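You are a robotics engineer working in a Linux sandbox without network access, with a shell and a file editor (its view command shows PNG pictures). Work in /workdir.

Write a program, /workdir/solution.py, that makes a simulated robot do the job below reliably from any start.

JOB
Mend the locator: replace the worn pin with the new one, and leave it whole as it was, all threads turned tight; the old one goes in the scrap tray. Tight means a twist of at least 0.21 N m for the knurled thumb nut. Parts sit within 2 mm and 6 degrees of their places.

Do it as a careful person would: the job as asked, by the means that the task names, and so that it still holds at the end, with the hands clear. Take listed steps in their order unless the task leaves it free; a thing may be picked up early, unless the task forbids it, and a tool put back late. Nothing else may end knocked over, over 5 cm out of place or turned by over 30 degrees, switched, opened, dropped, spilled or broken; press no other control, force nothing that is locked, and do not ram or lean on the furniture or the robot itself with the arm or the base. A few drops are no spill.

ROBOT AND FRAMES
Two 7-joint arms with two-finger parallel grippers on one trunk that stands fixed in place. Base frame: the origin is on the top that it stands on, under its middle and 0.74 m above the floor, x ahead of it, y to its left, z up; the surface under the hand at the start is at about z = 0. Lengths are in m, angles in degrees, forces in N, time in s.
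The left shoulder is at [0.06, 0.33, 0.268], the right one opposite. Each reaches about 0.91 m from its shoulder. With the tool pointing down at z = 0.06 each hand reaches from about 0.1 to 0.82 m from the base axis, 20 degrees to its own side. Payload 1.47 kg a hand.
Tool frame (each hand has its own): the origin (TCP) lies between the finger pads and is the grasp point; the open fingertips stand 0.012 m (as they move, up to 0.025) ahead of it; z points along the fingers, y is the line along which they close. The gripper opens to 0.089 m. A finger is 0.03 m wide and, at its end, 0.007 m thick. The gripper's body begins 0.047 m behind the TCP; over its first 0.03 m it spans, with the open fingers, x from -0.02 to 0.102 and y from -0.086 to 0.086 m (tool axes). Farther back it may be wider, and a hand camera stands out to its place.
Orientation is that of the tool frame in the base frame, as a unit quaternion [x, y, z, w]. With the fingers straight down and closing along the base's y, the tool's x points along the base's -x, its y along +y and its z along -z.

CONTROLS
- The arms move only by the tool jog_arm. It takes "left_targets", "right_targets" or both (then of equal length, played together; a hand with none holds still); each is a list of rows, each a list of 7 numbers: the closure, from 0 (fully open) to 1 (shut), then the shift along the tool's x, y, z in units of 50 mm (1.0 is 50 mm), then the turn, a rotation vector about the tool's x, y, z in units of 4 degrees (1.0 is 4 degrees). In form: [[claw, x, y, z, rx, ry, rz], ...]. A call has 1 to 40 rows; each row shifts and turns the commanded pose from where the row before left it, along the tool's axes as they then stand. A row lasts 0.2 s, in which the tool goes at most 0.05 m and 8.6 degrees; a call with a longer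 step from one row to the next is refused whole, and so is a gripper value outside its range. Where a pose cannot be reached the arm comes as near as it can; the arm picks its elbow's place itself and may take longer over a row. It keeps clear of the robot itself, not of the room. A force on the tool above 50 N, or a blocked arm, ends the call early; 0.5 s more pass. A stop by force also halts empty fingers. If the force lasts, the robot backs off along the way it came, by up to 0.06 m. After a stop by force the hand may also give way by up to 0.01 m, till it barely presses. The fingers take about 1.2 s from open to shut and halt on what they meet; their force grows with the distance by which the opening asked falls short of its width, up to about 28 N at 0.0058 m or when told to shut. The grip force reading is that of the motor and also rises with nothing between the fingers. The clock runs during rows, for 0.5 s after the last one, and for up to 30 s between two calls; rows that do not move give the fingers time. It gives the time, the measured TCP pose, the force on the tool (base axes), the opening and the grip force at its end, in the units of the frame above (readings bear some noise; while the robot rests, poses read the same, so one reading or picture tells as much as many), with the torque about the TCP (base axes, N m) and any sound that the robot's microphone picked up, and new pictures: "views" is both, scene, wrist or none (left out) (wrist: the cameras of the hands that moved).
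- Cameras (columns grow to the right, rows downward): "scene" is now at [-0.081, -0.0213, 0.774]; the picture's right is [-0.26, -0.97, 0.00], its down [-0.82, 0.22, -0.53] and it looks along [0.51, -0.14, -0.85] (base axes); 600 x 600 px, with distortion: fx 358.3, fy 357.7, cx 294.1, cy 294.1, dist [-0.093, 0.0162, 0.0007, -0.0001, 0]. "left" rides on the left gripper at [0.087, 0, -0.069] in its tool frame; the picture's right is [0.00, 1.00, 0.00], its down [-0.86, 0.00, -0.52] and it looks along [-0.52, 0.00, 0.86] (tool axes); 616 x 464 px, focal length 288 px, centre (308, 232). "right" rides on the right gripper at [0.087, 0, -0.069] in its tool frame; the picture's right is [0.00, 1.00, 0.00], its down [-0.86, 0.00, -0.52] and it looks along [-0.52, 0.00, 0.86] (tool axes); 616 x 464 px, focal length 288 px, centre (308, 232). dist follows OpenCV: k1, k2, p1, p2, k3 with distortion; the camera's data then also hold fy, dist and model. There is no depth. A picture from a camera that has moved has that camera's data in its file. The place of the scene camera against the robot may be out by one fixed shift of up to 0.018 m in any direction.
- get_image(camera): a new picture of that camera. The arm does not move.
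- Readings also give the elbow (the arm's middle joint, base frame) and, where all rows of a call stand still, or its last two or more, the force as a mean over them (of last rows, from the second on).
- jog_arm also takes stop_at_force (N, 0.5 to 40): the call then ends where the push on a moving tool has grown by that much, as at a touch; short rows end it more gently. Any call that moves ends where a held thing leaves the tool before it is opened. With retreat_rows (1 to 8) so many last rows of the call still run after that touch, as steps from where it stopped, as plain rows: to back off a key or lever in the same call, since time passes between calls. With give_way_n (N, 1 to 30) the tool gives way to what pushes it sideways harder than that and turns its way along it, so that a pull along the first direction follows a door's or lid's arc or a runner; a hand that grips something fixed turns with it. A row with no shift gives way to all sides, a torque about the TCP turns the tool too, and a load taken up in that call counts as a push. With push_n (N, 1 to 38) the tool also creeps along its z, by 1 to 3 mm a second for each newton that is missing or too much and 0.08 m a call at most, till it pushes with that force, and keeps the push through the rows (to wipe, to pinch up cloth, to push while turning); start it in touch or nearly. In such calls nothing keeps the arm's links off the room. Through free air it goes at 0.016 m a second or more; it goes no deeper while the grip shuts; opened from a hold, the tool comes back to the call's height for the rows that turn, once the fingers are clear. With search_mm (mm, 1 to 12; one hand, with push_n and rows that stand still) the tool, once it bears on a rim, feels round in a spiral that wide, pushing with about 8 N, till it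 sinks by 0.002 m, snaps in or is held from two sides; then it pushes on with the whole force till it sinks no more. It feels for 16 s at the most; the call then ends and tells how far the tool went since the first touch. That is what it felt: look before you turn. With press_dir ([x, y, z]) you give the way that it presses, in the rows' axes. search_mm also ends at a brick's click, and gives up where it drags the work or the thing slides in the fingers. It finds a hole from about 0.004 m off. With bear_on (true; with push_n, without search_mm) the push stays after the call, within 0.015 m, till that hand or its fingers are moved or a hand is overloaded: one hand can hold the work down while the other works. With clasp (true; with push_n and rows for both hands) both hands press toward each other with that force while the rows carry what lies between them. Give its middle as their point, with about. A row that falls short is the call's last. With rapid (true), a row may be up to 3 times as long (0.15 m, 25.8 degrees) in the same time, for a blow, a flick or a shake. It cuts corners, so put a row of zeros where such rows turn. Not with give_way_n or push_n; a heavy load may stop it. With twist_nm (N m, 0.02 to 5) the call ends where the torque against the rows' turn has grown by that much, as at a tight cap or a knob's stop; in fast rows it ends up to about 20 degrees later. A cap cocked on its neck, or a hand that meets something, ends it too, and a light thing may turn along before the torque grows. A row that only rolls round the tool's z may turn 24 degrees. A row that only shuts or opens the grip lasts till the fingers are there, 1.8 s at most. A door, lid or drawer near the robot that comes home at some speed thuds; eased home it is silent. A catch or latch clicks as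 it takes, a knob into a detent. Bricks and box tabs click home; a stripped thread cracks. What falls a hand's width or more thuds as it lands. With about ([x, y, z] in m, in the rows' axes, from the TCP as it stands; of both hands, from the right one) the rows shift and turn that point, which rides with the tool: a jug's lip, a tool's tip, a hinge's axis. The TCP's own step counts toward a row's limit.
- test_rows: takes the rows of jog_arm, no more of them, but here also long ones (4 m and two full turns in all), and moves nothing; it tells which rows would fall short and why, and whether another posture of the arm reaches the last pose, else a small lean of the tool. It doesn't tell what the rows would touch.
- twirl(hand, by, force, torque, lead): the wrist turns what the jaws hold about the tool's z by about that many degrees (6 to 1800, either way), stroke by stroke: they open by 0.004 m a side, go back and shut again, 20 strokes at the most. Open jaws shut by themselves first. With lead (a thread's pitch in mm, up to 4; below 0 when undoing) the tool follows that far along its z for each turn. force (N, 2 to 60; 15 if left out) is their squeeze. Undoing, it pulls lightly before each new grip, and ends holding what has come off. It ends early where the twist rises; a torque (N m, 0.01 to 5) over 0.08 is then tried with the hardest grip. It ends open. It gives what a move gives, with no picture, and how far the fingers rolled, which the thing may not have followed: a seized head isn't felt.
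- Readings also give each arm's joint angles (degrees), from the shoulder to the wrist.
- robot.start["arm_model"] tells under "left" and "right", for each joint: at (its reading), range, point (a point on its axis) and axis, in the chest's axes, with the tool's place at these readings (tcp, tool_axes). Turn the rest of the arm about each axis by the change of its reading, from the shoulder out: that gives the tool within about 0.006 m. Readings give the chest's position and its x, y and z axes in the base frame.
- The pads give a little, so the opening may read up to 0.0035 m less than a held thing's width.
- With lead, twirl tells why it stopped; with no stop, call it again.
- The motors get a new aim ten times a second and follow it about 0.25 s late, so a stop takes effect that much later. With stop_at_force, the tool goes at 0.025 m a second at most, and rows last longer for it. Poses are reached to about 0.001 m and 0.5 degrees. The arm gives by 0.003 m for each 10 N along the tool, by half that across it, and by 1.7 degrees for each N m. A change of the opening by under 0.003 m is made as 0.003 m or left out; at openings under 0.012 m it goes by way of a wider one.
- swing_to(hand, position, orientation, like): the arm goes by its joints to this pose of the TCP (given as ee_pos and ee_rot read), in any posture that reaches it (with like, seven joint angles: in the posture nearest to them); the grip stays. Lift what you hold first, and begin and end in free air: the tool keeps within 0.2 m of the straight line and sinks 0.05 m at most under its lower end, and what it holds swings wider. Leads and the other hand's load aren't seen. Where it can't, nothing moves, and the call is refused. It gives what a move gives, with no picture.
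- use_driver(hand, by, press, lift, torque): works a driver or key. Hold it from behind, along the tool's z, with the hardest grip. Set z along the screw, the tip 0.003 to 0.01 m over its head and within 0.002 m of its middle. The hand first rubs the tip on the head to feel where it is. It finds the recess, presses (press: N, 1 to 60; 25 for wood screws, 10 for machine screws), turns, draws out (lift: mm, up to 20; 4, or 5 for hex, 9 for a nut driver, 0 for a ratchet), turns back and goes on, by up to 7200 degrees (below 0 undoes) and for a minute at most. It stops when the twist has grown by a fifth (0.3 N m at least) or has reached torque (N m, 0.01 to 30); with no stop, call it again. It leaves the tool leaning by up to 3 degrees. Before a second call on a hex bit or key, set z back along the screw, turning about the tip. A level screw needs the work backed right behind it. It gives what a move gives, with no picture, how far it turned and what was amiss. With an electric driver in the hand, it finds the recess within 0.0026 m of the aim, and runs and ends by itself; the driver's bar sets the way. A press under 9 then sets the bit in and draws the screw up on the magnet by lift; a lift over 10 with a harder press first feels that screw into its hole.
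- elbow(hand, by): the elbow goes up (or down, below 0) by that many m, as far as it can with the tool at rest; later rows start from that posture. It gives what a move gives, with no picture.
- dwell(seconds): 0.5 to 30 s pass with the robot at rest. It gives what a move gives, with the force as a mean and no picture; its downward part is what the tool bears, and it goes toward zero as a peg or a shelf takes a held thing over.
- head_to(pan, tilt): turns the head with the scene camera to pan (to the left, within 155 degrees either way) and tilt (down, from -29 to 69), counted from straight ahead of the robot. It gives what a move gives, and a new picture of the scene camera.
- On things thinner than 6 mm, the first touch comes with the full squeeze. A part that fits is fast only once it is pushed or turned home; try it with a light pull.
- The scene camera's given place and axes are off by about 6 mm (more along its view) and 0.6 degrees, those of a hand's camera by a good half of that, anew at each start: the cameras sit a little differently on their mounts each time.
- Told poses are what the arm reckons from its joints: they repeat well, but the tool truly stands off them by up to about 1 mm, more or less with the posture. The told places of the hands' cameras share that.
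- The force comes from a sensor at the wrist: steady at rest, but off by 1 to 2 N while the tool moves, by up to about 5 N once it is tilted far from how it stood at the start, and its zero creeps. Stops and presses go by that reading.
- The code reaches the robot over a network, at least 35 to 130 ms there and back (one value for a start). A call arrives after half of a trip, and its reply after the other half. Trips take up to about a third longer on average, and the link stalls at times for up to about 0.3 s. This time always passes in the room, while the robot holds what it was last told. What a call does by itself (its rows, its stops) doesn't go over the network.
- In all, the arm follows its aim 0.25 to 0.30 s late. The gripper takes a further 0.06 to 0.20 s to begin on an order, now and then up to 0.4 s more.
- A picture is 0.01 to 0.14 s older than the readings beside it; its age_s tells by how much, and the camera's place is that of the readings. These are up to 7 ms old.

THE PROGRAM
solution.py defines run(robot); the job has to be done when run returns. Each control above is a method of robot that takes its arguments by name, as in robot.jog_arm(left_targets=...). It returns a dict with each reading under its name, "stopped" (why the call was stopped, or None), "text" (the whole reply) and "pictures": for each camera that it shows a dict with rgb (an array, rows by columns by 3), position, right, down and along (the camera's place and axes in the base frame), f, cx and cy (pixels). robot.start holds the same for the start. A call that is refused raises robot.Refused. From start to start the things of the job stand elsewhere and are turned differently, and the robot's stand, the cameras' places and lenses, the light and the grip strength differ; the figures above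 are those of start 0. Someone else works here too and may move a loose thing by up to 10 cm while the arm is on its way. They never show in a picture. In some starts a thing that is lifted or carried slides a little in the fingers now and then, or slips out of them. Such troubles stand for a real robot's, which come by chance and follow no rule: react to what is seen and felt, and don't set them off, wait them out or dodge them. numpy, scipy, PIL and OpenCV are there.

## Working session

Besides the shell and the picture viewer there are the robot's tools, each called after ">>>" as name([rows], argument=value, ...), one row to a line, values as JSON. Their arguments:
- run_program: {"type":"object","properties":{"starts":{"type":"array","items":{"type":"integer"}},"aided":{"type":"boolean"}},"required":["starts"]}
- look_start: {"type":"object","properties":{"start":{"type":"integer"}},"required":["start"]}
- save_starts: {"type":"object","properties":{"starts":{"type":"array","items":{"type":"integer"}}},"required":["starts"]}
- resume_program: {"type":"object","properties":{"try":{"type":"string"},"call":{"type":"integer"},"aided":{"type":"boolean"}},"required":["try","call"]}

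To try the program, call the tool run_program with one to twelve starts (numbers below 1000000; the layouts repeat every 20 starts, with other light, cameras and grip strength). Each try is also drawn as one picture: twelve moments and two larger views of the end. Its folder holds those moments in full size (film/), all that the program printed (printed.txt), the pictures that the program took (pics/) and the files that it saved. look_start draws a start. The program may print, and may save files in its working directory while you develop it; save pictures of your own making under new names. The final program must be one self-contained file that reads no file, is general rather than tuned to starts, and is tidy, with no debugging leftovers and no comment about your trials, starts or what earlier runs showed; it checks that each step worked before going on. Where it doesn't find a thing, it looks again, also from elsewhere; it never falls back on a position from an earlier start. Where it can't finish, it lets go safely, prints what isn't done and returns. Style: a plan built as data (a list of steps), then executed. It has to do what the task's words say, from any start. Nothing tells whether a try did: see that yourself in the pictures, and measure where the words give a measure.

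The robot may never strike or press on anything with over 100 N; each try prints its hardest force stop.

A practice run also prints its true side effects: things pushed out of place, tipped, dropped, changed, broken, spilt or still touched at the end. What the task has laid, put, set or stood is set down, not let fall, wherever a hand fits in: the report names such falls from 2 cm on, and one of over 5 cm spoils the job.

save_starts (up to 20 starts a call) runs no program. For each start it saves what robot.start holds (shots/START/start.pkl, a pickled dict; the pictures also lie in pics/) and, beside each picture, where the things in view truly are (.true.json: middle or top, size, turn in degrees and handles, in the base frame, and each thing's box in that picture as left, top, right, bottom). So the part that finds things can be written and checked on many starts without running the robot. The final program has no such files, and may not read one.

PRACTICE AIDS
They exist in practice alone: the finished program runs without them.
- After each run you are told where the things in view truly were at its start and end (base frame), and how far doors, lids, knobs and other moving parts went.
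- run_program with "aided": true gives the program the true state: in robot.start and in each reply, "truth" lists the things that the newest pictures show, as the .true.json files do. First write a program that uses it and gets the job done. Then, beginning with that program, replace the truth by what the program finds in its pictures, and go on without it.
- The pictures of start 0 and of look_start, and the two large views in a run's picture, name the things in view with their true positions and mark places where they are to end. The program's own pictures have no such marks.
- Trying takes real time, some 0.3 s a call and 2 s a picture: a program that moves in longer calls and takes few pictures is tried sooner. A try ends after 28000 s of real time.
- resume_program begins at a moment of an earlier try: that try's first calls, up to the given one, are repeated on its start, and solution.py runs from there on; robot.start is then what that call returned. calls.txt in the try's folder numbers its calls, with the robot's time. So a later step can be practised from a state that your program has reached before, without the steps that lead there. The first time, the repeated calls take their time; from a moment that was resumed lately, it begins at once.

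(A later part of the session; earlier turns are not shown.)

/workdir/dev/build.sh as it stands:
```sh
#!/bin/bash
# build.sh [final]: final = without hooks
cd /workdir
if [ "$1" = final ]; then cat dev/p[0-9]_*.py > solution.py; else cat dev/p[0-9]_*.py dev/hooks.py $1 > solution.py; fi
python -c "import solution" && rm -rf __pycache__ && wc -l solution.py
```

>>> run_program(starts=[3000,3001,3002,3003,3004,3005,3006,3007,3008,3009,3010,3011], aided=false)

```text
start 3000: the program ran to its end; ended at 787 s after 489 calls; force stops 0; side effects: none; picture: runs/043_start3000/film.png
truly, at the start (base frame, m): new pin middle [0.34, 0.15, 0.053], turned -90.0 degrees; blue keeper plate middle [0.285, -0.05, 0.11], turned -90.0 degrees; black rest block middle [0.285, -0.05, 0.127], turned -90.0 degrees; knurled thumb nut middle [0.285, -0.008, 0.141], turned -90.0 degrees; knurled thumb nut middle [0.285, -0.092, 0.141], turned -90.0 degrees; worn pin middle [0.285, -0.05, 0.124], turned -90.0 degrees; loc scrap top [0.408, -0.337, 0.004], turned -126.0 degrees; leaflet middle [0.543, 0.077, 0.133], turned -91.0 degrees; scrap tray middle [0.408, -0.337, 0.018], turned -126.0 degrees
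truly, at the end (base frame, m): new pin middle [0.285, -0.05, 0.124], turned -135.0 degrees; blue keeper plate middle [0.285, -0.05, 0.11], turned -90.0 degrees; black rest block middle [0.285, -0.05, 0.127], turned -90.0 degrees; knurled thumb nut middle [0.285, -0.008, 0.141], turned -8.0 degrees; knurled thumb nut middle [0.285, -0.092, 0.141], turned 2.0 degrees; worn pin middle [0.407, -0.333, 0.013], turned -17.0 degrees; loc scrap top [0.408, -0.337, 0.004], turned -126.0 degrees; scrap tray middle [0.408, -0.337, 0.018], turned -126.0 degrees
The locator is mended.

start 3001: the program ran to its end; ended at 828 s after 532 calls; force stops 0; side effects: none; picture: runs/043_start3001/film.png
truly, at the start (base frame, m): new pin middle [0.39, 0.25, 0.053], turned -90.0 degrees; blue keeper plate middle [0.335, 0.05, 0.11], turned -90.0 degrees; black rest block middle [0.335, 0.05, 0.127], turned -90.0 degrees; knurled thumb nut middle [0.335, 0.092, 0.141], turned -90.0 degrees; knurled thumb nut middle [0.335, 0.008, 0.141], turned -90.0 degrees; worn pin middle [0.335, 0.05, 0.124], turned -90.0 degrees; loc scrap top [0.434, -0.244, 0.004], turned -74.0 degrees; leaflet middle [0.583, 0.126, 0.133], turned -91.0 degrees
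truly, at the end (base frame, m): new pin middle [0.335, 0.05, 0.124], turned -89.0 degrees; blue keeper plate middle [0.335, 0.05, 0.11], turned -90.0 degrees; black rest block middle [0.335, 0.05, 0.127], turned -90.0 degrees; knurled thumb nut middle [0.335, 0.092, 0.141], turned 12.0 degrees; knurled thumb nut middle [0.335, 0.008, 0.141], turned -21.0 degrees; worn pin middle [0.43, -0.248, 0.013], turned 35.0 degrees; loc scrap top [0.434, -0.244, 0.004], turned -74.0 degrees; scrap tray middle [0.434, -0.244, 0.018], turned -74.0 degrees
The locator is mended.

start 3002: the program ran to its end; ended at 878 s after 535 calls; force stops 0; side effects: none; picture: runs/043_start3002/film.png
truly, at the start (base frame, m): new pin middle [0.34, 0.35, 0.053], turned -90.0 degrees; blue keeper plate middle [0.285, 0.15, 0.11], turned -90.0 degrees; black rest block middle [0.285, 0.15, 0.127], turned -90.0 degrees; knurled thumb nut middle [0.285, 0.192, 0.141], turned -90.0 degrees; knurled thumb nut middle [0.285, 0.108, 0.141], turned -90.0 degrees; worn pin middle [0.285, 0.15, 0.124], turned -90.0 degrees; loc scrap top [0.266, -0.116, 0.004], turned -120.0 degrees; leaflet middle [0.608, 0.159, 0.133], turned -95.0 degrees; scrap tray middle [0.266, -0.116, 0.018], turned -120.0 degrees
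truly, at the end (base frame, m): new pin middle [0.285, 0.15, 0.124], turned -120.0 degrees; blue keeper plate middle [0.285, 0.15, 0.11], turned -90.0 degrees; black rest block middle [0.285, 0.15, 0.127], turned -90.0 degrees; knurled thumb nut middle [0.285, 0.192, 0.141], turned -48.0 degrees; knurled thumb nut middle [0.285, 0.108, 0.141], turned -72.0 degrees; worn pin middle [0.272, -0.113, 0.014], turned -172.0 degrees; loc scrap top [0.266, -0.116, 0.004], turned -120.0 degrees
take off the second nut: the right hand lost what it held
take off the rest block: the right hand lost what it held
fit the keeper plate: there is no place to leave the keeper plate
fit the keeper plate: there is no place to leave the keeper plate
The locator is mended.

start 3003: the program ran to its end; ended at 817 s after 517 calls; force stops 0; side effects: none; picture: runs/043_start3003/film.png
truly, at the start (base frame, m): new pin middle [0.29, 0.35, 0.053], turned -90.0 degrees; blue keeper plate middle [0.235, 0.15, 0.11], turned -90.0 degrees; black rest block middle [0.235, 0.15, 0.127], turned -90.0 degrees; knurled thumb nut middle [0.235, 0.192, 0.141], turned -90.0 degrees; knurled thumb nut middle [0.235, 0.108, 0.141], turned -90.0 degrees; worn pin middle [0.235, 0.15, 0.124], turned -90.0 degrees; loc scrap top [0.284, -0.124, 0.004], turned -112.0 degrees; leaflet middle [0.538, 0.198, 0.133], turned -103.0 degrees; scrap tray middle [0.284, -0.124, 0.018], turned -112.0 degrees
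truly, at the end (base frame, m): new pin middle [0.235, 0.15, 0.124], turned -135.0 degrees; blue keeper plate middle [0.235, 0.15, 0.11], turned -90.0 degrees; black rest block middle [0.235, 0.15, 0.127], turned -90.0 degrees; knurled thumb nut middle [0.235, 0.192, 0.141], turned -16.0 degrees; knurled thumb nut middle [0.235, 0.108, 0.141], turned -49.0 degrees; worn pin middle [0.288, -0.125, 0.013], turned 176.0 degrees; loc scrap top [0.284, -0.124, 0.004], turned -112.0 degrees
The locator is mended.

start 3004: the program ran to its end; ended at 757 s after 495 calls; force stops 0; side effects: none; picture: runs/043_start3004/film.png
truly, at the start (base frame, m): new pin middle [0.34, 0.2, 0.053], turned -90.0 degrees; blue keeper plate middle [0.285, 0.0, 0.11], turned -90.0 degrees; black rest block middle [0.285, 0.0, 0.127], turned -90.0 degrees; knurled thumb nut middle [0.285, 0.042, 0.141], turned -90.0 degrees; knurled thumb nut middle [0.285, -0.042, 0.141], turned -90.0 degrees; worn pin middle [0.285, 0.0, 0.124], turned -90.0 degrees; loc scrap top [0.444, -0.267, 0.004], turned -112.0 degrees; leaflet middle [0.499, 0.129, 0.133], turned -80.0 degrees; scrap tray middle [0.444, -0.267, 0.018], turned -112.0 degrees
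truly, at the end (base frame, m): new pin middle [0.285, 0.0, 0.124], turned -165.0 degrees; blue keeper plate middle [0.285, 0.001, 0.11], turned -90.0 degrees; black rest block middle [0.285, 0.0, 0.127], turned -90.0 degrees; knurled thumb nut middle [0.285, 0.042, 0.141], turned -33.0 degrees; knurled thumb nut middle [0.285, -0.042, 0.141], turned 14.0 degrees; worn pin middle [0.443, -0.264, 0.013], turned -7.0 degrees; loc scrap top [0.444, -0.267, 0.004], turned -112.0 degrees; scrap tray middle [0.444, -0.267, 0.018], turned -112.0 degrees
The locator is mended.

start 3005: the program ran to its end; ended at 784 s after 500 calls; force stops 0; side effects: none; picture: runs/043_start3005/film.png
truly, at the start (base frame, m): new pin middle [0.39, 0.3, 0.053], turned -90.0 degrees; blue keeper plate middle [0.335, 0.1, 0.11], turned -90.0 degrees; black rest block middle [0.335, 0.1, 0.127], turned -90.0 degrees; knurled thumb nut middle [0.335, 0.142, 0.141], turned -90.0 degrees; knurled thumb nut middle [0.335, 0.058, 0.141], turned -90.0 degrees; worn pin middle [0.335, 0.1, 0.124], turned -90.0 degrees; loc scrap top [0.527, -0.144, 0.004], turned -113.0 degrees; scrap tray middle [0.527, -0.144, 0.018], turned -113.0 degrees; leaflet middle [0.548, 0.211, 0.133], turned -95.0 degrees
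truly, at the end (base frame, m): new pin middle [0.335, 0.1, 0.124], turned -46.0 degrees; blue keeper plate middle [0.335, 0.1, 0.11], turned -90.0 degrees; black rest block middle [0.335, 0.099, 0.127], turned -90.0 degrees; knurled thumb nut middle [0.335, 0.142, 0.141], turned -162.0 degrees; knurled thumb nut middle [0.335, 0.058, 0.141], turned -60.0 degrees; worn pin middle [0.52, -0.147, 0.013], turned -4.0 degrees; loc scrap top [0.527, -0.144, 0.004], turned -113.0 degrees
The locator is mended.

start 3006: the program ran to its end; ended at 805 s after 491 calls; force stops 0; side effects: none; picture: runs/043_start3006/film.png
truly, at the start (base frame, m): new pin middle [0.29, 0.35, 0.053], turned -90.0 degrees; blue keeper plate middle [0.235, 0.15, 0.11], turned -90.0 degrees; black rest block middle [0.235, 0.15, 0.127], turned -90.0 degrees; knurled thumb nut middle [0.235, 0.192, 0.141], turned -90.0 degrees; knurled thumb nut middle [0.235, 0.108, 0.141], turned -90.0 degrees; worn pin middle [0.235, 0.15, 0.124], turned -90.0 degrees; loc scrap top [0.253, -0.157, 0.004], turned -116.0 degrees; leaflet middle [0.512, 0.19, 0.133], turned -87.0 degrees; scrap tray middle [0.253, -0.157, 0.018], turned -116.0 degrees
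truly, at the end (base frame, m): new pin middle [0.235, 0.15, 0.124], turned -136.0 degrees; blue keeper plate middle [0.235, 0.15, 0.11], turned -90.0 degrees; black rest block middle [0.235, 0.15, 0.127], turned -90.0 degrees; knurled thumb nut middle [0.235, 0.192, 0.141], turned 18.0 degrees; knurled thumb nut middle [0.235, 0.108, 0.141], turned -22.0 degrees; worn pin middle [0.255, -0.155, 0.013], turned -157.0 degrees; loc scrap top [0.253, -0.157, 0.004], turned -116.0 degrees
The locator is mended.

start 3007: the program ran to its end; ended at 803 s after 497 calls; force stops 0; side effects: none; picture: runs/043_start3007/film.png
truly, at the start (base frame, m): new pin middle [0.34, 0.15, 0.053], turned -90.0 degrees; blue keeper plate middle [0.285, -0.05, 0.11], turned -90.0 degrees; black rest block middle [0.285, -0.05, 0.127], turned -90.0 degrees; knurled thumb nut middle [0.285, -0.008, 0.141], turned -90.0 degrees; knurled thumb nut middle [0.285, -0.092, 0.141], turned -90.0 degrees; worn pin middle [0.285, -0.05, 0.124], turned -90.0 degrees; loc scrap top [0.293, -0.265, 0.004], turned -99.0 degrees; leaflet middle [0.623, 0.033, 0.133], turned -88.0 degrees; scrap tray middle [0.293, -0.265, 0.018], turned -99.0 degrees
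truly, at the end (base frame, m): new pin middle [0.285, -0.05, 0.124], turned -135.0 degrees; blue keeper plate middle [0.285, -0.049, 0.11], turned -90.0 degrees; black rest block middle [0.285, -0.05, 0.127], turned -90.0 degrees; knurled thumb nut middle [0.285, -0.008, 0.141], turned 11.0 degrees; knurled thumb nut middle [0.285, -0.092, 0.141], turned -32.0 degrees; worn pin middle [0.3, -0.264, 0.013], turned 161.0 degrees; loc scrap top [0.293, -0.265, 0.004], turned -99.0 degrees; scrap tray middle [0.293, -0.265, 0.018], turned -99.0 degrees
The locator is mended.

start 3008: the program ran to its end; ended at 877 s after 563 calls; force stops 0; side effects: none; picture: runs/043_start3008/film.png
truly, at the start (base frame, m): new pin middle [0.29, 0.15, 0.053], turned -90.0 degrees; blue keeper plate middle [0.235, -0.05, 0.11], turned -90.0 degrees; black rest block middle [0.235, -0.05, 0.127], turned -90.0 degrees; knurled thumb nut middle [0.235, -0.008, 0.141], turned -90.0 degrees; knurled thumb nut middle [0.235, -0.092, 0.141], turned -90.0 degrees; worn pin middle [0.235, -0.05, 0.124], turned -90.0 degrees; loc scrap top [0.325, -0.33, 0.004], turned -76.0 degrees; leaflet middle [0.547, -0.151, 0.133], turned -98.0 degrees; scrap tray middle [0.325, -0.33, 0.018], turned -76.0 degrees
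truly, at the end (base frame, m): new pin middle [0.235, -0.05, 0.124], turned -135.0 degrees; blue keeper plate middle [0.236, -0.05, 0.11], turned -90.0 degrees; black rest block middle [0.235, -0.05, 0.127], turned -90.0 degrees; knurled thumb nut middle [0.235, -0.008, 0.141], turned 124.0 degrees; knurled thumb nut middle [0.235, -0.092, 0.141], turned -36.0 degrees; worn pin middle [0.325, -0.332, 0.013], turned 33.0 degrees; loc scrap top [0.325, -0.33, 0.004], turned -76.0 degrees; scrap tray middle [0.325, -0.33, 0.018], turned -76.0 degrees
screw on the second nut: the right hand lost what it held
The locator is mended.

start 3009: the program ran to its end; ended at 1002 s after 653 calls; force stops 0; side effects: none; picture: runs/043_start3009/film.png
truly, at the start (base frame, m): new pin middle [0.39, 0.3, 0.053], turned -90.0 degrees; blue keeper plate middle [0.335, 0.1, 0.11], turned -90.0 degrees; black rest block middle [0.335, 0.1, 0.127], turned -90.0 degrees; knurled thumb nut middle [0.335, 0.142, 0.141], turned -90.0 degrees; knurled thumb nut middle [0.335, 0.058, 0.141], turned -90.0 degrees; worn pin middle [0.335, 0.1, 0.124], turned -90.0 degrees; loc scrap top [0.322, -0.096, 0.004], turned -116.0 degrees; leaflet middle [0.574, 0.178, 0.133], turned -85.0 degrees; scrap tray middle [0.322, -0.096, 0.018], turned -116.0 degrees
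truly, at the end (base frame, m): new pin middle [0.335, 0.1, 0.124], turned -118.0 degrees; blue keeper plate middle [0.335, 0.1, 0.11], turned -90.0 degrees; black rest block middle [0.334, 0.099, 0.127], turned -90.0 degrees; knurled thumb nut middle [0.335, 0.142, 0.141], turned -163.0 degrees; knurled thumb nut middle [0.335, 0.058, 0.141], turned -46.0 degrees; worn pin middle [0.326, -0.097, 0.013], turned 56.0 degrees; loc scrap top [0.326, -0.096, 0.004], turned -114.0 degrees
fit the new pin: the left hand lost what it held
The locator is mended.

start 3010: the program ran to its end; ended at 816 s after 520 calls; force stops 0; side effects: none; picture: runs/043_start3010/film.png
truly, at the start (base frame, m): new pin middle [0.39, 0.25, 0.053], turned -90.0 degrees; blue keeper plate middle [0.335, 0.05, 0.11], turned -90.0 degrees; black rest block middle [0.335, 0.05, 0.127], turned -90.0 degrees; knurled thumb nut middle [0.335, 0.092, 0.141], turned -90.0 degrees; knurled thumb nut middle [0.335, 0.008, 0.141], turned -90.0 degrees; worn pin middle [0.335, 0.05, 0.124], turned -90.0 degrees; loc scrap top [0.344, -0.192, 0.004], turned -56.0 degrees; leaflet middle [0.607, -0.02, 0.133], turned -92.0 degrees; scrap tray middle [0.344, -0.192, 0.018], turned -56.0 degrees
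truly, at the end (base frame, m): new pin middle [0.335, 0.05, 0.124], turned -90.0 degrees; blue keeper plate middle [0.336, 0.051, 0.11], turned -90.0 degrees; black rest block middle [0.335, 0.051, 0.127], turned -90.0 degrees; knurled thumb nut middle [0.335, 0.092, 0.141], turned 32.0 degrees; knurled thumb nut middle [0.335, 0.008, 0.141], turned 6.0 degrees; worn pin middle [0.341, -0.198, 0.013], turned 47.0 degrees; loc scrap top [0.344, -0.192, 0.004], turned -56.0 degrees
The locator is mended.

start 3011: the program ran to its end; ended at 814 s after 495 calls; force stops 0; side effects: none; picture: runs/043_start3011/film.png
truly, at the start (base frame, m): new pin middle [0.34, 0.35, 0.053], turned -90.0 degrees; blue keeper plate middle [0.285, 0.15, 0.11], turned -90.0 degrees; black rest block middle [0.285, 0.15, 0.127], turned -90.0 degrees; knurled thumb nut middle [0.285, 0.192, 0.141], turned -90.0 degrees; knurled thumb nut middle [0.285, 0.108, 0.141], turned -90.0 degrees; worn pin middle [0.285, 0.15, 0.124], turned -90.0 degrees; loc scrap top [0.428, -0.113, 0.004], turned -75.0 degrees; scrap tray middle [0.428, -0.113, 0.018], turned -75.0 degrees; leaflet middle [0.569, 0.238, 0.133], turned -88.0 degrees
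truly, at the end (base frame, m): new pin middle [0.285, 0.15, 0.124], turned -120.0 degrees; blue keeper plate middle [0.285, 0.151, 0.11], turned -90.0 degrees; black rest block middle [0.285, 0.149, 0.127], turned -90.0 degrees; knurled thumb nut middle [0.285, 0.192, 0.141], turned -28.0 degrees; knurled thumb nut middle [0.285, 0.108, 0.141], turned -44.0 degrees; worn pin middle [0.428, -0.107, 0.014], turned 176.0 degrees; loc scrap top [0.428, -0.113, 0.004], turned -75.0 degrees
The locator is mended.
```

```bash
cd /workdir && ls runs/043_start3002 && head -c 1500 runs/043_start3002/calls.txt && echo && grep -n -i "left the tool\|stopp" runs/043_start300{2,8,9}/calls.txt | cut -c1-260 | head -60
```

```text
calls.txt
film
film.png
pics
printed.txt
solution.py
1 7.9 s jog_arm
2 14.1 s jog_arm
3 14.2 s get_image
4 17.5 s jog_arm
5 17.6 s get_image
6 23.9 s jog_arm
7 23.9 s get_image
8 27.0 s jog_arm
9 27.1 s get_image
10 31.4 s jog_arm
11 35.3 s jog_arm
12 35.4 s get_image
13 38.5 s jog_arm
14 38.6 s get_image
15 44.9 s jog_arm
16 45.0 s get_image
17 48.1 s jog_arm
18 48.2 s get_image
19 51.2 s jog_arm
20 51.3 s get_image
21 52.7 s jog_arm
22 52.8 s get_image
23 56.7 s jog_arm
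24 56.8 s get_image
25 58.5 s jog_arm
26 58.6 s get_image
27 62.5 s jog_arm
28 62.6 s get_image
29 65.7 s jog_arm
30 65.8 s get_image
31 71.3 s jog_arm
32 76.1 s jog_arm
33 76.2 s get_image
34 77.7 s jog_arm
35 77.8 s get_image
36 81.7 s jog_arm
37 81.7 s get_image
38 83.5 s jog_arm
39 83.6 s get_image
40 87.5 s jog_arm
41 87.6 s get_image
42 90.8 s jog_arm
43 90.9 s get_image
44 93.9 s jog_arm
45 99.8 s jog_arm
46 102.5 s jog_arm
47 103.3 s jog_arm
48 104.2 s jog_arm
49 105.0 s jog_arm
50 105.8 s jog_arm
51 106.7 s jog_arm
52 107.5 s jog_arm
53 109.6 s jog_arm
54 110.4 s jog_arm
55 111.2 s jog_arm
56 112.7 s jog_arm
57 115.9 s jog_arm
58 117.0 s jog_arm
59 118.7 s jog_arm
60 121.9 s jog_arm
61 122.8 s jog_arm
62 123.7 s jog_arm
63 125.1 s jog_arm
64 128.3 s jog_arm
65 129.4 s jog_arm
66 130.8 s jog_arm
67 134.1 s jog_arm
68 134.9 s jog_arm
69 135.8 s jog_arm
70 137.0 s jog_arm
71 140.4 s jog_arm
72 141.5 s jog_arm
73 143.0 s jog_arm
74 146.2 s jog_arm
75 147.1 s jog_arm
76 147.9 s jog_arm
77 148.7 s jog_arm
78 150.2 s jog_arm
79 153.4 s jog_arm
80 154.5 s jog
```

View /workdir/runs/043_start3002/film.png

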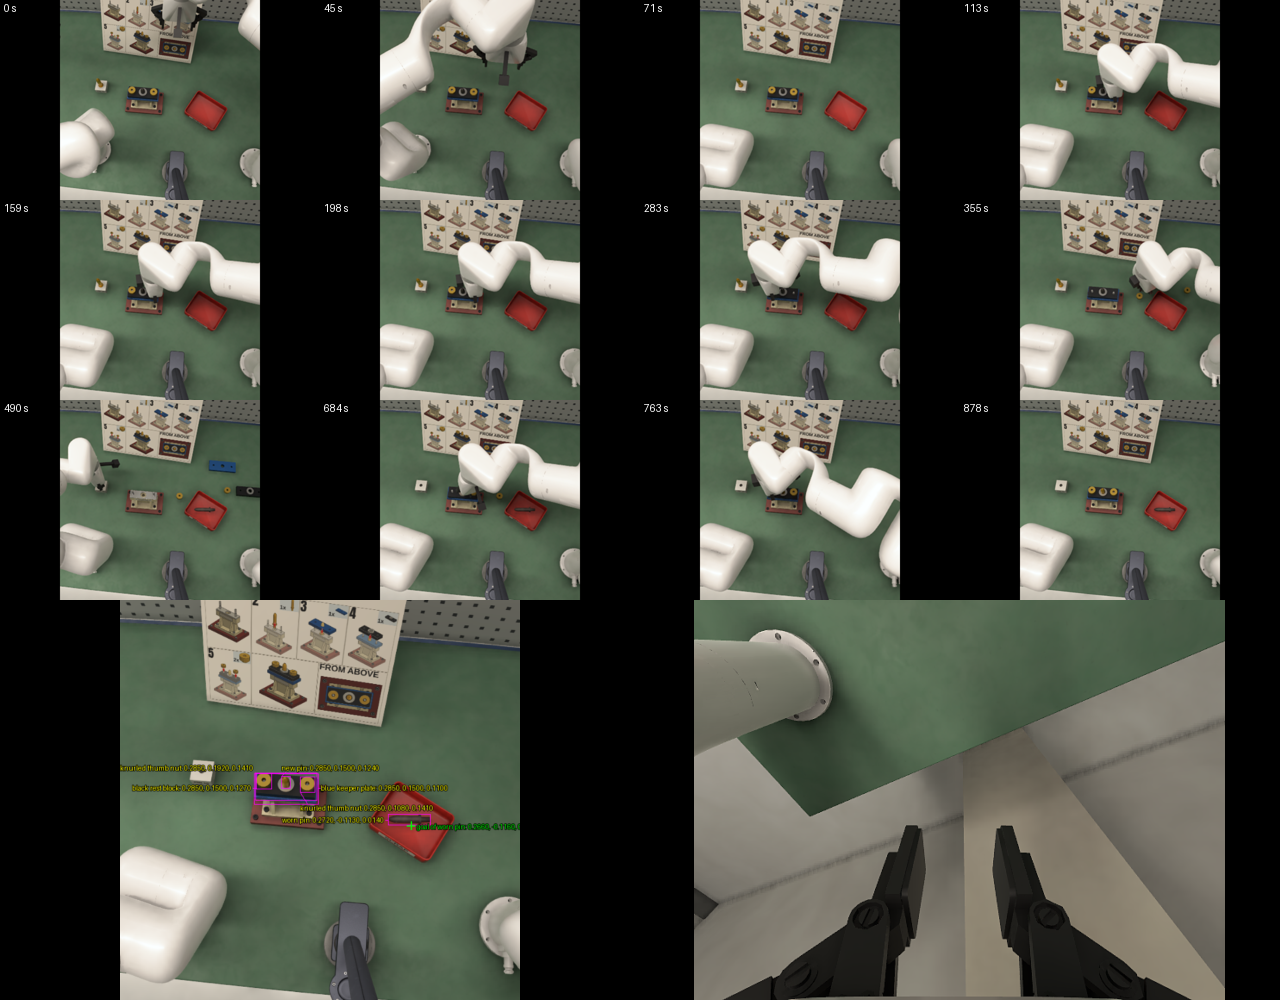

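```bash
cd /workdir && cat dev/hooks.py && cat dev/log.sh dev/ev.sh && dev/build.sh
```

```text
# ======== DEV HOOKS
import json as _json, sys as _sys, time as _time
np.set_printoptions(precision=4, suppress=True, linewidth=200)
_f=lambda v,k=1:'('+' '.join(f'{x:.{k}f}' for x in v)+')'
_T=[0]; _TR={}
def _log(*a):
    with open('moves.txt','a') as o: print(f'[{_T[0]:.0f}]',*a,file=o)
def _who(k=3):
    fr=_sys._getframe(2); out=[]
    while fr and len(out)<k:
        n=fr.f_code.co_name
        if n=='carry_out': break
        if n not in ('jog','follow','glide','look','<lambda>','<genexpr>') and n[0]!='_': out.append(n)
        fr=fr.f_back
    return '<'.join(out)
def _jog(s,rows,_j=Hand.jog,**kw):
    st='EXC'
    try:
        st=_j(s,rows,**kw); return st
    finally:
        r=s.reply; n=s.name; _T[0]=r['time']
        _log(f"{_who()} {n[0]} {_f(s.pose.at*1000)} r{wrap(90-heading(s.pose.axes[:,1])):.1f} t{np.degrees(np.arctan2(s.pose.axes[2,0],-s.pose.axes[2,2])):.1f} F{_f(r[n+'_force'])} T{r[n+'_torque'][2]:.2f} w{s.opening*1000:.1f} q{_f(r[n+'_joint angles'],0)} {str(r['stopped'] or '')[:32]} {' '.join(l[:80] for l in r['text'].splitlines() if 'sound' in l or 'heard' in l)}")
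Hand.jog=_jog
_n=[0]
def _look(s):
    r=s.robot.get_image(camera=s.name); p=r['pictures'][s.name]; _n[0]+=1
    v=View(s.camera,p,s.pose.at,s.opening); v.number=_n[0]; v.truth=r.get('truth')
    cv2.imwrite(f'v{_n[0]:03d}.png',np.ascontiguousarray(p['rgb'][...,::-1]))
    held=s.part and dict(name=s.part.name,axes=s.part.grip.axes.tolist(),at=s.part.grip.at.tolist())
    with open('views.jsonl','a') as o:
        print(_json.dumps(dict(n=_n[0],who=_who(),hand=s.name,time=_T[0],at=list(s.pose.at),opening=s.opening,mount=list(s.camera.mount),held=held,loc=s.locator and [*s.locator.at,heading(s.locator.axes[:,0])],pic={k:(np.asarray(x).tolist()) for k,x in p.items() if k!='rgb'},truth=r.get('truth'))),file=o)
    _log(f"VIEW {_n[0]} {_who()}")
    return v
Hand.look=_look
def _can(s,st,_c=Hand.can_follow):
    ok=_c(s,st)
    if not ok: _log('CANNOT',s.name,_f(np.hstack(st[-1]),3),_who())
    return ok
Hand.can_follow=_can
def _err(view,part,pose):
    key={'brass':'pin' if part.is_pin else 'nut','blue':'plate','dark':'worn','grey':'block'}[part.shape.colour]
    if key=='pin': key='new pin'
    c=apply(pose,[0,0,part.corners[:,2].max()/2]); ts=[t for t in (view.truth or []) if key in t['name']]
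    if not ts: return ''
    t=min(ts,key=lambda t:np.linalg.norm(t['centre']-c))
    return f"ERR{_f((c-t['centre'])*1000)} yaw{wrap(heading(pose.axes[:,0])-t['yaw'],180):.1f} ttilt{t.get('tilt')}"
_ps=lambda p:f"{_f(p.at*1000)} yaw{heading(p.axes[:,0]):.1f} up{_f(p.axes[:,2],2)}"
def held_pose(view,part,_h=held_pose,**k):
    g,sh=_h(view,part,**k); u=g.axes[:,2]
    _log(f"HELD {part.name} {sh:.2f} d{_f((apply(g,part.hold)-apply(part.grip,part.hold))*1000)} hold{_f(apply(g,part.hold)*1000)} lean{np.degrees(np.arctan2(u[0],-u[2])):.1f}",_err(view,part,compose(view.tool,g)))
    return g,sh
def _confirm(s,view,part,_c=Job.confirm):
    b=part.pose; ok=_c(s,view,part); _log(f"CONFIRM {part.name} {ok} ov{view.overlap(part.shape,part.pose):.2f} sh{_SH[0]:.2f} d{_f((part.pose.at-b.at)*1000)} {_ps(part.pose)}",_err(view,part,part.pose)); return ok
Job.confirm=_confirm
_SH=[0]
def fit(*a,_fit=fit,**k):
    r=_fit(*a,**k); _SH[0]=r[1]; return r
def seated_rise(view,part,seat,others,_s=seated_rise):
    r=_s(view,part,seat,others); _log(f"SEAT {part.name} rise{r[0]*1000:.1f} sh{r[1]:.2f}",_err(view,part,seat)); return r
def calibrate(views,rough,_c=calibrate):
    r=_c(views,rough); _log('CAL',f'{r.score:.2f}',_ps(r.pose),_f(views[0].camera.mount*[1,1,1,1e3,1e3,1e3],2)); return r
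def measure(views,part,point,levels,vac,_m=measure):
    r=_m(views,part,point,levels,vac); _log('MEASURE',part.name,_f(point*1000),_f(np.array(levels)*1000,0),r.pose and f'{r.score:.2f} {_ps(r.pose)} {_err(views[-1],part,r.pose)}'); return r
def _tray(s,view,rough,_c=Job.confirm_tray):
    ok=_c(s,view,rough); _log('TRAY',ok,f'{_SH[0]:.2f}',s.tray and _ps(s.tray)); return ok
Job.confirm_tray=_tray
def carry_out(job,step,_c=carry_out):
    if step not in PLAN: return _c(job,step)
    if PLAN.index(step)<_FROM[0]: return True
    _log('=====',step.aim,'calls',_CALLS[0]); _dump(job,PLAN.index(step)); ok=_c(job,step)
    cv2.imwrite(f'chart{PLAN.index(step):02d}.png',cv2.applyColorMap((job.heights()/.28*255).clip(0,255).astype(np.uint8),cv2.COLORMAP_JET)[::-1,::-1].copy())
    return ok
def _init(s,m,_i=Trouble.__init__): _i(s,m); _log('TROUBLE',m)
Trouble.__init__=_init
import pickle as _pk, zlib as _z, base64 as _b
_FROM=[0]; _CALLS=[0]; _STATE=[None]
class _R:
    def __init__(s,r): s._r=r; s.start=r.start; s.Refused=r.Refused
    def __getattr__(s,n):
        f=getattr(s._r,n)
        def g(**k): _CALLS[0]+=1; return f(**k)
        return g
_P=lambda p:p and tuple(p); _U=lambda p:p and Pose(*p)
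def _dump(j,k):
    st=dict(k=k,calls=_CALLS[0],unseen=j.chart.unseen,poses=[_P(p) for p in (j.locator,j.tray,j.holder)],
      hands=[(h.reply|{'pictures':None},h.shoulder,h.camera.mount,h.camera.table,_P(h.locator),h.parked,h.closure,h.roll,h.tilt,_P(h.aim)) for h in j.hands],
      parts={n:(_P(p.pose),p.seated,p.lost) for n,p in j.parts.items()})
    open(f'state{k:02d}.b64','wb').write(_b.b64encode(_z.compress(_pk.dumps(st))))
def _jinit(j,robot,_i=Job.__init__):
    st=_STATE[0] and _pk.loads(_z.decompress(_b.b64decode(_STATE[0])))
    robot=_R(robot)
    if st:
        robot.start={**st['hands'][0][0],'arm_model':{n:{'point':[[.06,y,0]]} for n,y in (('right',-.33),('left',.33))}}
    _i(j,robot)
    if st:
        _FROM[0]=st['k']; _CALLS[0]=st['calls']; j.chart.unseen=st['unseen']; j.locator,j.tray,j.holder=map(_U,st['poses'])
        for h,v in zip(j.hands,st['hands']):
            h.reply,h.shoulder,h.camera.mount,h.camera.table,l,h.parked,h.closure,h.roll,h.tilt,a=v; h.locator=_U(l); h.aim=_U(a)
        for n,(p,se,lo) in st['parts'].items(): q=j.parts[n]; q.pose=_U(p); q.seated=se; q.lost=lo
Job.__init__=_jinit
#!/bin/bash
# log.sh RUN FROM_PATTERN N [q]: compact log
if [ "$4" = q ]; then f='cat'; else f="sed s/.q(.*)//"; fi
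awk "/$2/,0" /workdir/runs/$1/moves.txt | grep -v "^\[[0-9]*\] settle<" | $f | cut -c1-190 | head -${3:-40}
#!/bin/bash
# ev.sh RUN FROM N: events only
awk "/$2/,0" /workdir/runs/$1/moves.txt | grep -E "=====|TROUBLE|DROPPED|CANNOT|HELD|CONFIRM|SEAT|MEASURE|TRAY|heard|find_middle.*XX" | sed 's/ q(.*)//; s/np.float64//g' | cut -c1-170 | head -${3:-40}
1689 solution.py
```

>>> run_program(starts=[3002,3008,3009], aided=true)

```text
start 3002: the program ran to its end; ended at 817 s after 503 calls; force stops 0; side effects: none; picture: runs/044_start3002/film.png
truly, at the start (base frame, m): new pin middle [0.34, 0.35, 0.053], turned -90.0 degrees; blue keeper plate middle [0.285, 0.15, 0.11], turned -90.0 degrees; black rest block middle [0.285, 0.15, 0.127], turned -90.0 degrees; knurled thumb nut middle [0.285, 0.192, 0.141], turned -90.0 degrees; knurled thumb nut middle [0.285, 0.108, 0.141], turned -90.0 degrees; worn pin middle [0.285, 0.15, 0.124], turned -90.0 degrees; loc scrap top [0.266, -0.116, 0.004], turned -120.0 degrees; leaflet middle [0.608, 0.159, 0.133], turned -95.0 degrees; scrap tray middle [0.266, -0.116, 0.018], turned -120.0 degrees
truly, at the end (base frame, m): new pin middle [0.285, 0.15, 0.124], turned -120.0 degrees; blue keeper plate middle [0.285, 0.15, 0.11], turned -90.0 degrees; black rest block middle [0.285, 0.15, 0.127], turned -90.0 degrees; knurled thumb nut middle [0.285, 0.192, 0.141], turned -147.0 degrees; knurled thumb nut middle [0.285, 0.108, 0.141], turned -72.0 degrees; worn pin middle [0.275, -0.112, 0.013], turned -169.0 degrees; loc scrap top [0.266, -0.116, 0.004], turned -120.0 degrees
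The locator is mended.

start 3008: the program ran to its end; ended at 767 s after 487 calls; force stops 0; side effects: none; picture: runs/044_start3008/film.png
truly, at the start (base frame, m): new pin middle [0.29, 0.15, 0.053], turned -90.0 degrees; blue keeper plate middle [0.235, -0.05, 0.11], turned -90.0 degrees; black rest block middle [0.235, -0.05, 0.127], turned -90.0 degrees; knurled thumb nut middle [0.235, -0.008, 0.141], turned -90.0 degrees; knurled thumb nut middle [0.235, -0.092, 0.141], turned -90.0 degrees; worn pin middle [0.235, -0.05, 0.124], turned -90.0 degrees; loc scrap top [0.325, -0.33, 0.004], turned -76.0 degrees; leaflet middle [0.547, -0.151, 0.133], turned -98.0 degrees; scrap tray middle [0.325, -0.33, 0.018], turned -76.0 degrees
truly, at the end (base frame, m): new pin middle [0.235, -0.05, 0.124], turned -135.0 degrees; blue keeper plate middle [0.235, -0.05, 0.11], turned -90.0 degrees; black rest block middle [0.235, -0.051, 0.127], turned -90.0 degrees; knurled thumb nut middle [0.235, -0.008, 0.141], turned -134.0 degrees; knurled thumb nut middle [0.235, -0.092, 0.141], turned -36.0 degrees; worn pin middle [0.321, -0.332, 0.013], turned 33.0 degrees; loc scrap top [0.325, -0.33, 0.004], turned -76.0 degrees; scrap tray middle [0.325, -0.33, 0.018], turned -76.0 degrees
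The locator is mended.

start 3009: the program ran to its end; ended at 880 s after 536 calls; force stops 0; side effects: none; picture: runs/044_start3009/film.png
truly, at the start (base frame, m): new pin middle [0.39, 0.3, 0.053], turned -90.0 degrees; blue keeper plate middle [0.335, 0.1, 0.11], turned -90.0 degrees; black rest block middle [0.335, 0.1, 0.127], turned -90.0 degrees; knurled thumb nut middle [0.335, 0.142, 0.141], turned -90.0 degrees; knurled thumb nut middle [0.335, 0.058, 0.141], turned -90.0 degrees; worn pin middle [0.335, 0.1, 0.124], turned -90.0 degrees; loc scrap top [0.322, -0.096, 0.004], turned -116.0 degrees; leaflet middle [0.574, 0.178, 0.133], turned -85.0 degrees; scrap tray middle [0.322, -0.096, 0.018], turned -116.0 degrees
truly, at the end (base frame, m): new pin middle [0.335, 0.1, 0.124], turned -30.0 degrees; blue keeper plate middle [0.335, 0.099, 0.11], turned -90.0 degrees; black rest block middle [0.335, 0.1, 0.127], turned -90.0 degrees; knurled thumb nut middle [0.469, 0.108, 0.013], turned -154.0 degrees; knurled thumb nut middle [0.335, 0.058, 0.141], turned -40.0 degrees; worn pin middle [0.324, -0.098, 0.013], turned 111.0 degrees; loc scrap top [0.322, -0.096, 0.004], turned -116.0 degrees
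take off the second nut: the right hand lost what it held
screw on the second nut: no hand can get at the second nut
screw on the second nut: no hand can get at the second nut
screw on the second nut: no hand can get at the second nut
screw on the second nut: no hand can get at the second nut
screw on the second nut: no hand can get at the second nut
screw on the second nut: no hand can get at the second nut
screw on the second nut: no hand can get at the second nut
screw on the second nut: no hand can get at the second nut
Not done: screw on the second nut; make sure that the first nut is still tight; make sure that the worn pin still lies in the tray; take the hands clear
```

```bash
cd /workdir && dev/ev.sh 044_start3009 "take off the second" 70; cat dev/resume.sh; cat dev/jobat.py
```

```text
[207] ===== take off the second nut calls 117
[324] HELD second nut 1.00 d(-0.0 0.0 -0.8) hold(-0.2 0.0 14.1) lean-0.4 ERR(-0.5 -0.9 0.1) yaw-6.8 ttilt0
[324] TROUBLE the right hand lost what it held
[326] travel<set_down<take_off r (348.0 18.8 190.8) r50.2 t-0.0 F(0.0 0.0 0.4) T-0.01 w0.0: t heard: thud
[339] MEASURE second nut (334.6 99.3 104.0) (0 30 116 132 138 142) None
[359] MEASURE second nut (466.8 107.9 14.0) (0 60 80 100 120) 0.83 (464.3 115.6 14.0) yaw27.3 up(0.46 -0.89 0.00) ERR(-0.6 -0.4 1.0) yaw1.3 ttilt90
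[359] ===== take off the rest block calls 220
[380] HELD rest block 0.87 d(-0.4 0.0 -0.1) hold(0.0 0.0 18.5) lean0.4 ERR(-0.7 -0.9 0.4) yaw-0.3 ttilt0
[385] HELD rest block 0.86 d(-0.0 0.0 0.0) hold(-0.0 0.0 18.5) lean0.5 ERR(-0.7 -0.9 -0.2) yaw-0.3 ttilt0
[389] CONFIRM rest block True ov0.84 sh0.96 d(1.1 0.6 0.0) (382.7 -361.9 0.0) yaw89.4 up(-0.00 0.00 1.00) ERR(-1.3 0.1 0.0) yaw-0.6 ttilt0
[389] ===== take off the keeper plate calls 237
[404] HELD keeper plate 0.88 d(-0.8 0.0 0.3) hold(-0.8 0.0 19.4) lean0.3 ERR(0.1 -0.7 -0.1) yaw0.0 ttilt0
[410] HELD keeper plate 0.88 d(-0.1 0.0 2.7) hold(-0.9 0.0 22.1) lean0.6 ERR(-0.7 -1.0 -0.8) yaw-0.1 ttilt0
[414] CONFIRM keeper plate True ov0.95 sh1.00 d(0.1 0.1 0.0) (524.5 -301.5 0.0) yaw89.7 up(0.00 0.00 1.00) ERR(-0.5 -0.5 0.0) yaw-0.3 ttilt0
[414] ===== lay the worn pin in the scrap tray calls 255
[430] HELD worn pin 0.67 d(-0.2 0.0 -0.4) hold(0.2 0.0 13.1) lean-29.8 ERR(0.6 -0.3 0.4) yaw-0.2 ttilt0
[435] TRAY True 0.89 (322.0 -95.9 -0.0) yaw63.4 up(0.00 0.00 1.00)
[435] HELD worn pin 0.88 d(-0.7 0.0 0.8) hold(-0.6 0.0 13.9) lean-29.7 ERR(0.2 -0.1 -1.2) yaw0.1 ttilt70
[445] TRAY True 0.90 (321.5 -96.1 -0.0) yaw63.3 up(0.00 0.00 1.00)
[445] ===== fit the new pin calls 274
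[456] CONFIRM new pin True ov0.87 sh0.89 d(-1.0 -0.9 0.0) (390.2 300.3 8.0) yaw0.0 up(0.00 0.00 1.00) ERR(0.2 0.3 0.0) yaw-90.0 ttilt0
[463] HELD new pin 0.58 d(-0.2 0.0 0.0) hold(-0.1 0.0 10.5) lean0.0 ERR(0.4 0.4 -0.0) yaw90.0 ttilt0
[466] HELD new pin 0.71 d(-0.0 0.0 0.3) hold(-0.1 0.0 10.8) lean0.3 ERR(0.8 0.4 -0.6) yaw90.0 ttilt0
[470] HELD new pin 0.70 d(-0.0 0.0 -0.1) hold(-0.1 0.0 10.8) lean0.3 ERR(0.7 0.1 0.4) yaw89.8 ttilt0
[478] SEAT new pin rise-0.7 sh0.67 ERR(0.1 0.1 -0.0) yaw-60.0 ttilt0
[478] ===== fit the keeper plate calls 298
[489] CONFIRM keeper plate True ov0.96 sh1.00 d(0.0 0.4 0.0) (524.5 -301.1 0.0) yaw89.7 up(0.00 0.00 1.00) ERR(-0.5 -0.1 0.0) yaw-0.3 ttilt0
[497] HELD keeper plate 1.00 d(-0.5 0.0 0.1) hold(-1.3 0.0 20.0) lean0.1 ERR(-0.9 -1.1 0.3) yaw-0.5 ttilt0
[502] HELD keeper plate 0.99 d(-0.0 0.0 0.1) hold(-1.3 0.0 20.1) lean0.3 ERR(-0.3 -0.9 -0.6) yaw-0.4 ttilt0
[519] SEAT keeper plate rise0.3 sh0.88 ERR(-0.4 0.3 0.0) yaw-0.3 ttilt0
[519] ===== fit the rest block calls 322
[524] CONFIRM rest block True ov0.84 sh0.97 d(0.2 0.2 0.0) (382.9 -361.7 0.0) yaw89.4 up(-0.00 0.00 1.00) ERR(-1.1 0.3 0.0) yaw-0.6 ttilt0
[532] HELD rest block 0.87 d(-0.2 0.0 -0.3) hold(-0.1 0.0 18.6) lean0.3 ERR(-0.3 -0.5 0.5) yaw-0.5 ttilt0
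[536] HELD rest block 0.86 d(-0.1 0.0 0.2) hold(-0.2 0.0 18.8) lean0.4 ERR(-0.1 -1.2 -0.7) yaw-0.6 ttilt0
[546] SEAT rest block rise-0.1 sh0.85 ERR(-0.4 -0.7 0.0) yaw-0.3 ttilt0
[546] ===== screw on the first nut calls 344
[551] CONFIRM first nut True ov0.96 sh0.97 d(-0.2 -0.1 0.0) (406.8 -227.9 0.0) yaw-69.8 up(0.00 0.00 1.00) ERR(-1.2 -0.9 0.0) yaw53.2 ttilt0
[557] HELD first nut 1.00 d(-1.2 0.0 -0.1) hold(-0.7 0.0 15.7) lean0.0 ERR(-1.1 -1.1 0.1) yaw53.2 ttilt0
[558] HELD first nut 1.00 d(0.0 0.0 -0.0) hold(-0.7 0.0 15.7) lean0.0 ERR(-0.8 -1.2 -0.4) yaw53.2 ttilt0
[563] HELD first nut 0.70 d(0.0 0.0 -0.1) hold(-0.7 0.0 15.5) lean0.1 ERR(0.3 -1.1 -0.3) yaw53.0 ttilt0
[664] SEAT first nut rise0.2 sh0.99 ERR(-0.6 -0.7 0.0) yaw-50.3 ttilt0
[664] ===== screw on the second nut calls 420
[664] TROUBLE no hand can get at the second nut
[691] MEASURE second nut (466.8 108.8 14.0) (0 40 60 100 120) 0.88 (464.1 115.7 14.0) yaw-152.9 up(0.46 -0.89 0.00) ERR(-0.8 -0.3 1.0) yaw1.1 ttilt90
[691] TROUBLE no hand can get at the second nut
[723] MEASURE second nut (469.3 110.6 14.0) (0 40 60 80 100 120) 0.88 (465.4 116.8 14.0) yaw-152.9 up(0.45 -0.89 0.00) ERR(0.5 0.7 1.0) yaw1.1 ttilt90
[723] TROUBLE no hand can get at the second nut
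[750] MEASURE second nut (467.9 109.6 14.0) (0 40 60 80 100 120) 0.85 (465.2 116.9 14.0) yaw26.7 up(0.45 -0.89 0.00) ERR(0.3 0.8 1.0) yaw0.7 ttilt90
[750] TROUBLE no hand can get at the second nut
[778] MEASURE second nut (467.9 109.3 14.0) (0 40 60 80 100 120) 0.82 (465.2 116.7 14.0) yaw-152.6 up(0.46 -0.89 0.00) ERR(0.4 0.8 1.0) yaw1.4 ttilt90
[778] TROUBLE no hand can get at the second nut
[812] MEASURE second nut (468.0 109.2 14.0) (0 40 60 80 100 120) 0.86 (465.1 116.7 14.0) yaw-153.3 up(0.45 -0.89 0.00) ERR(0.1 0.7 1.0) yaw0.7 ttilt90
[812] TROUBLE no hand can get at the second nut
[839] MEASURE second nut (467.9 109.3 14.0) (0 40 60 80 100 120) 0.87 (465.1 116.6 14.0) yaw-152.9 up(0.46 -0.89 -0.00) ERR(0.2 0.6 1.0) yaw1.1 ttilt90
[839] TROUBLE no hand can get at the second nut
[866] MEASURE second nut (469.5 110.7 14.0) (0 40 60 80 100 120) 0.86 (464.9 116.6 14.0) yaw-152.9 up(0.46 -0.89 0.00) ERR(-0.0 0.6 1.0) yaw1.1 ttilt90
[866] TROUBLE no hand can get at the second nut
#!/bin/bash
# resume.sh RUN STEP : builds solution.py that goes on from that step; prints the call number
cd /workdir; f=runs/$1/state$(printf %02d $2).b64
echo "_STATE[0]='$(cat $f)'" > /tmp/state.py; dev/build.sh "/tmp/state.py $3"
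python -c "
import pickle,zlib,base64;print('call',pickle.loads(zlib.decompress(base64.b64decode(open('$f').read())))['calls'])"
exec(open('/workdir/dev/off.py').read())
import pickle,zlib,base64
def job_at(run,k):
    st=pickle.loads(zlib.decompress(base64.b64decode(open(f'/workdir/runs/{run}/state{k:02d}.b64').read())))
    class R: start={**st['hands'][0][0],'arm_model':{n:{'point':[[.06,y,0]]} for n,y in (('right',-.33),('left',.33))}}
    j=Job(R); U=lambda p:p and Pose(*p); j.chart.unseen=st['unseen']; j.locator,j.tray,j.holder=map(U,st['poses'])
    for n,(p,se,lo) in st['parts'].items(): q=j.parts[n]; q.pose=U(p); q.seated=se; q.lost=lo
    return j
if __name__=='__main__':
  j=job_at('024_start140',8); p=j.parts['rest block']; print(p.pose.at,heading(p.pose.axes[:,0]),len(j.grasps(p)))
  t=time.time()
  for h,a,b in islice(j.shoves(p),5): print(h.name,a.at*1000,a.roll,a.tilt,(b.at-a.at)*1000)
  p.pose=Pose(turn('z',30)@turn('x',132),np.array([.3,-.2,.027]))
  for h,a,b in islice(j.shoves(p),3): print(h.name,a.at*1000,a.roll,a.tilt,(b.at-a.at)*1000,p.pose.axes[:,2])
  print(time.time()-t)
```

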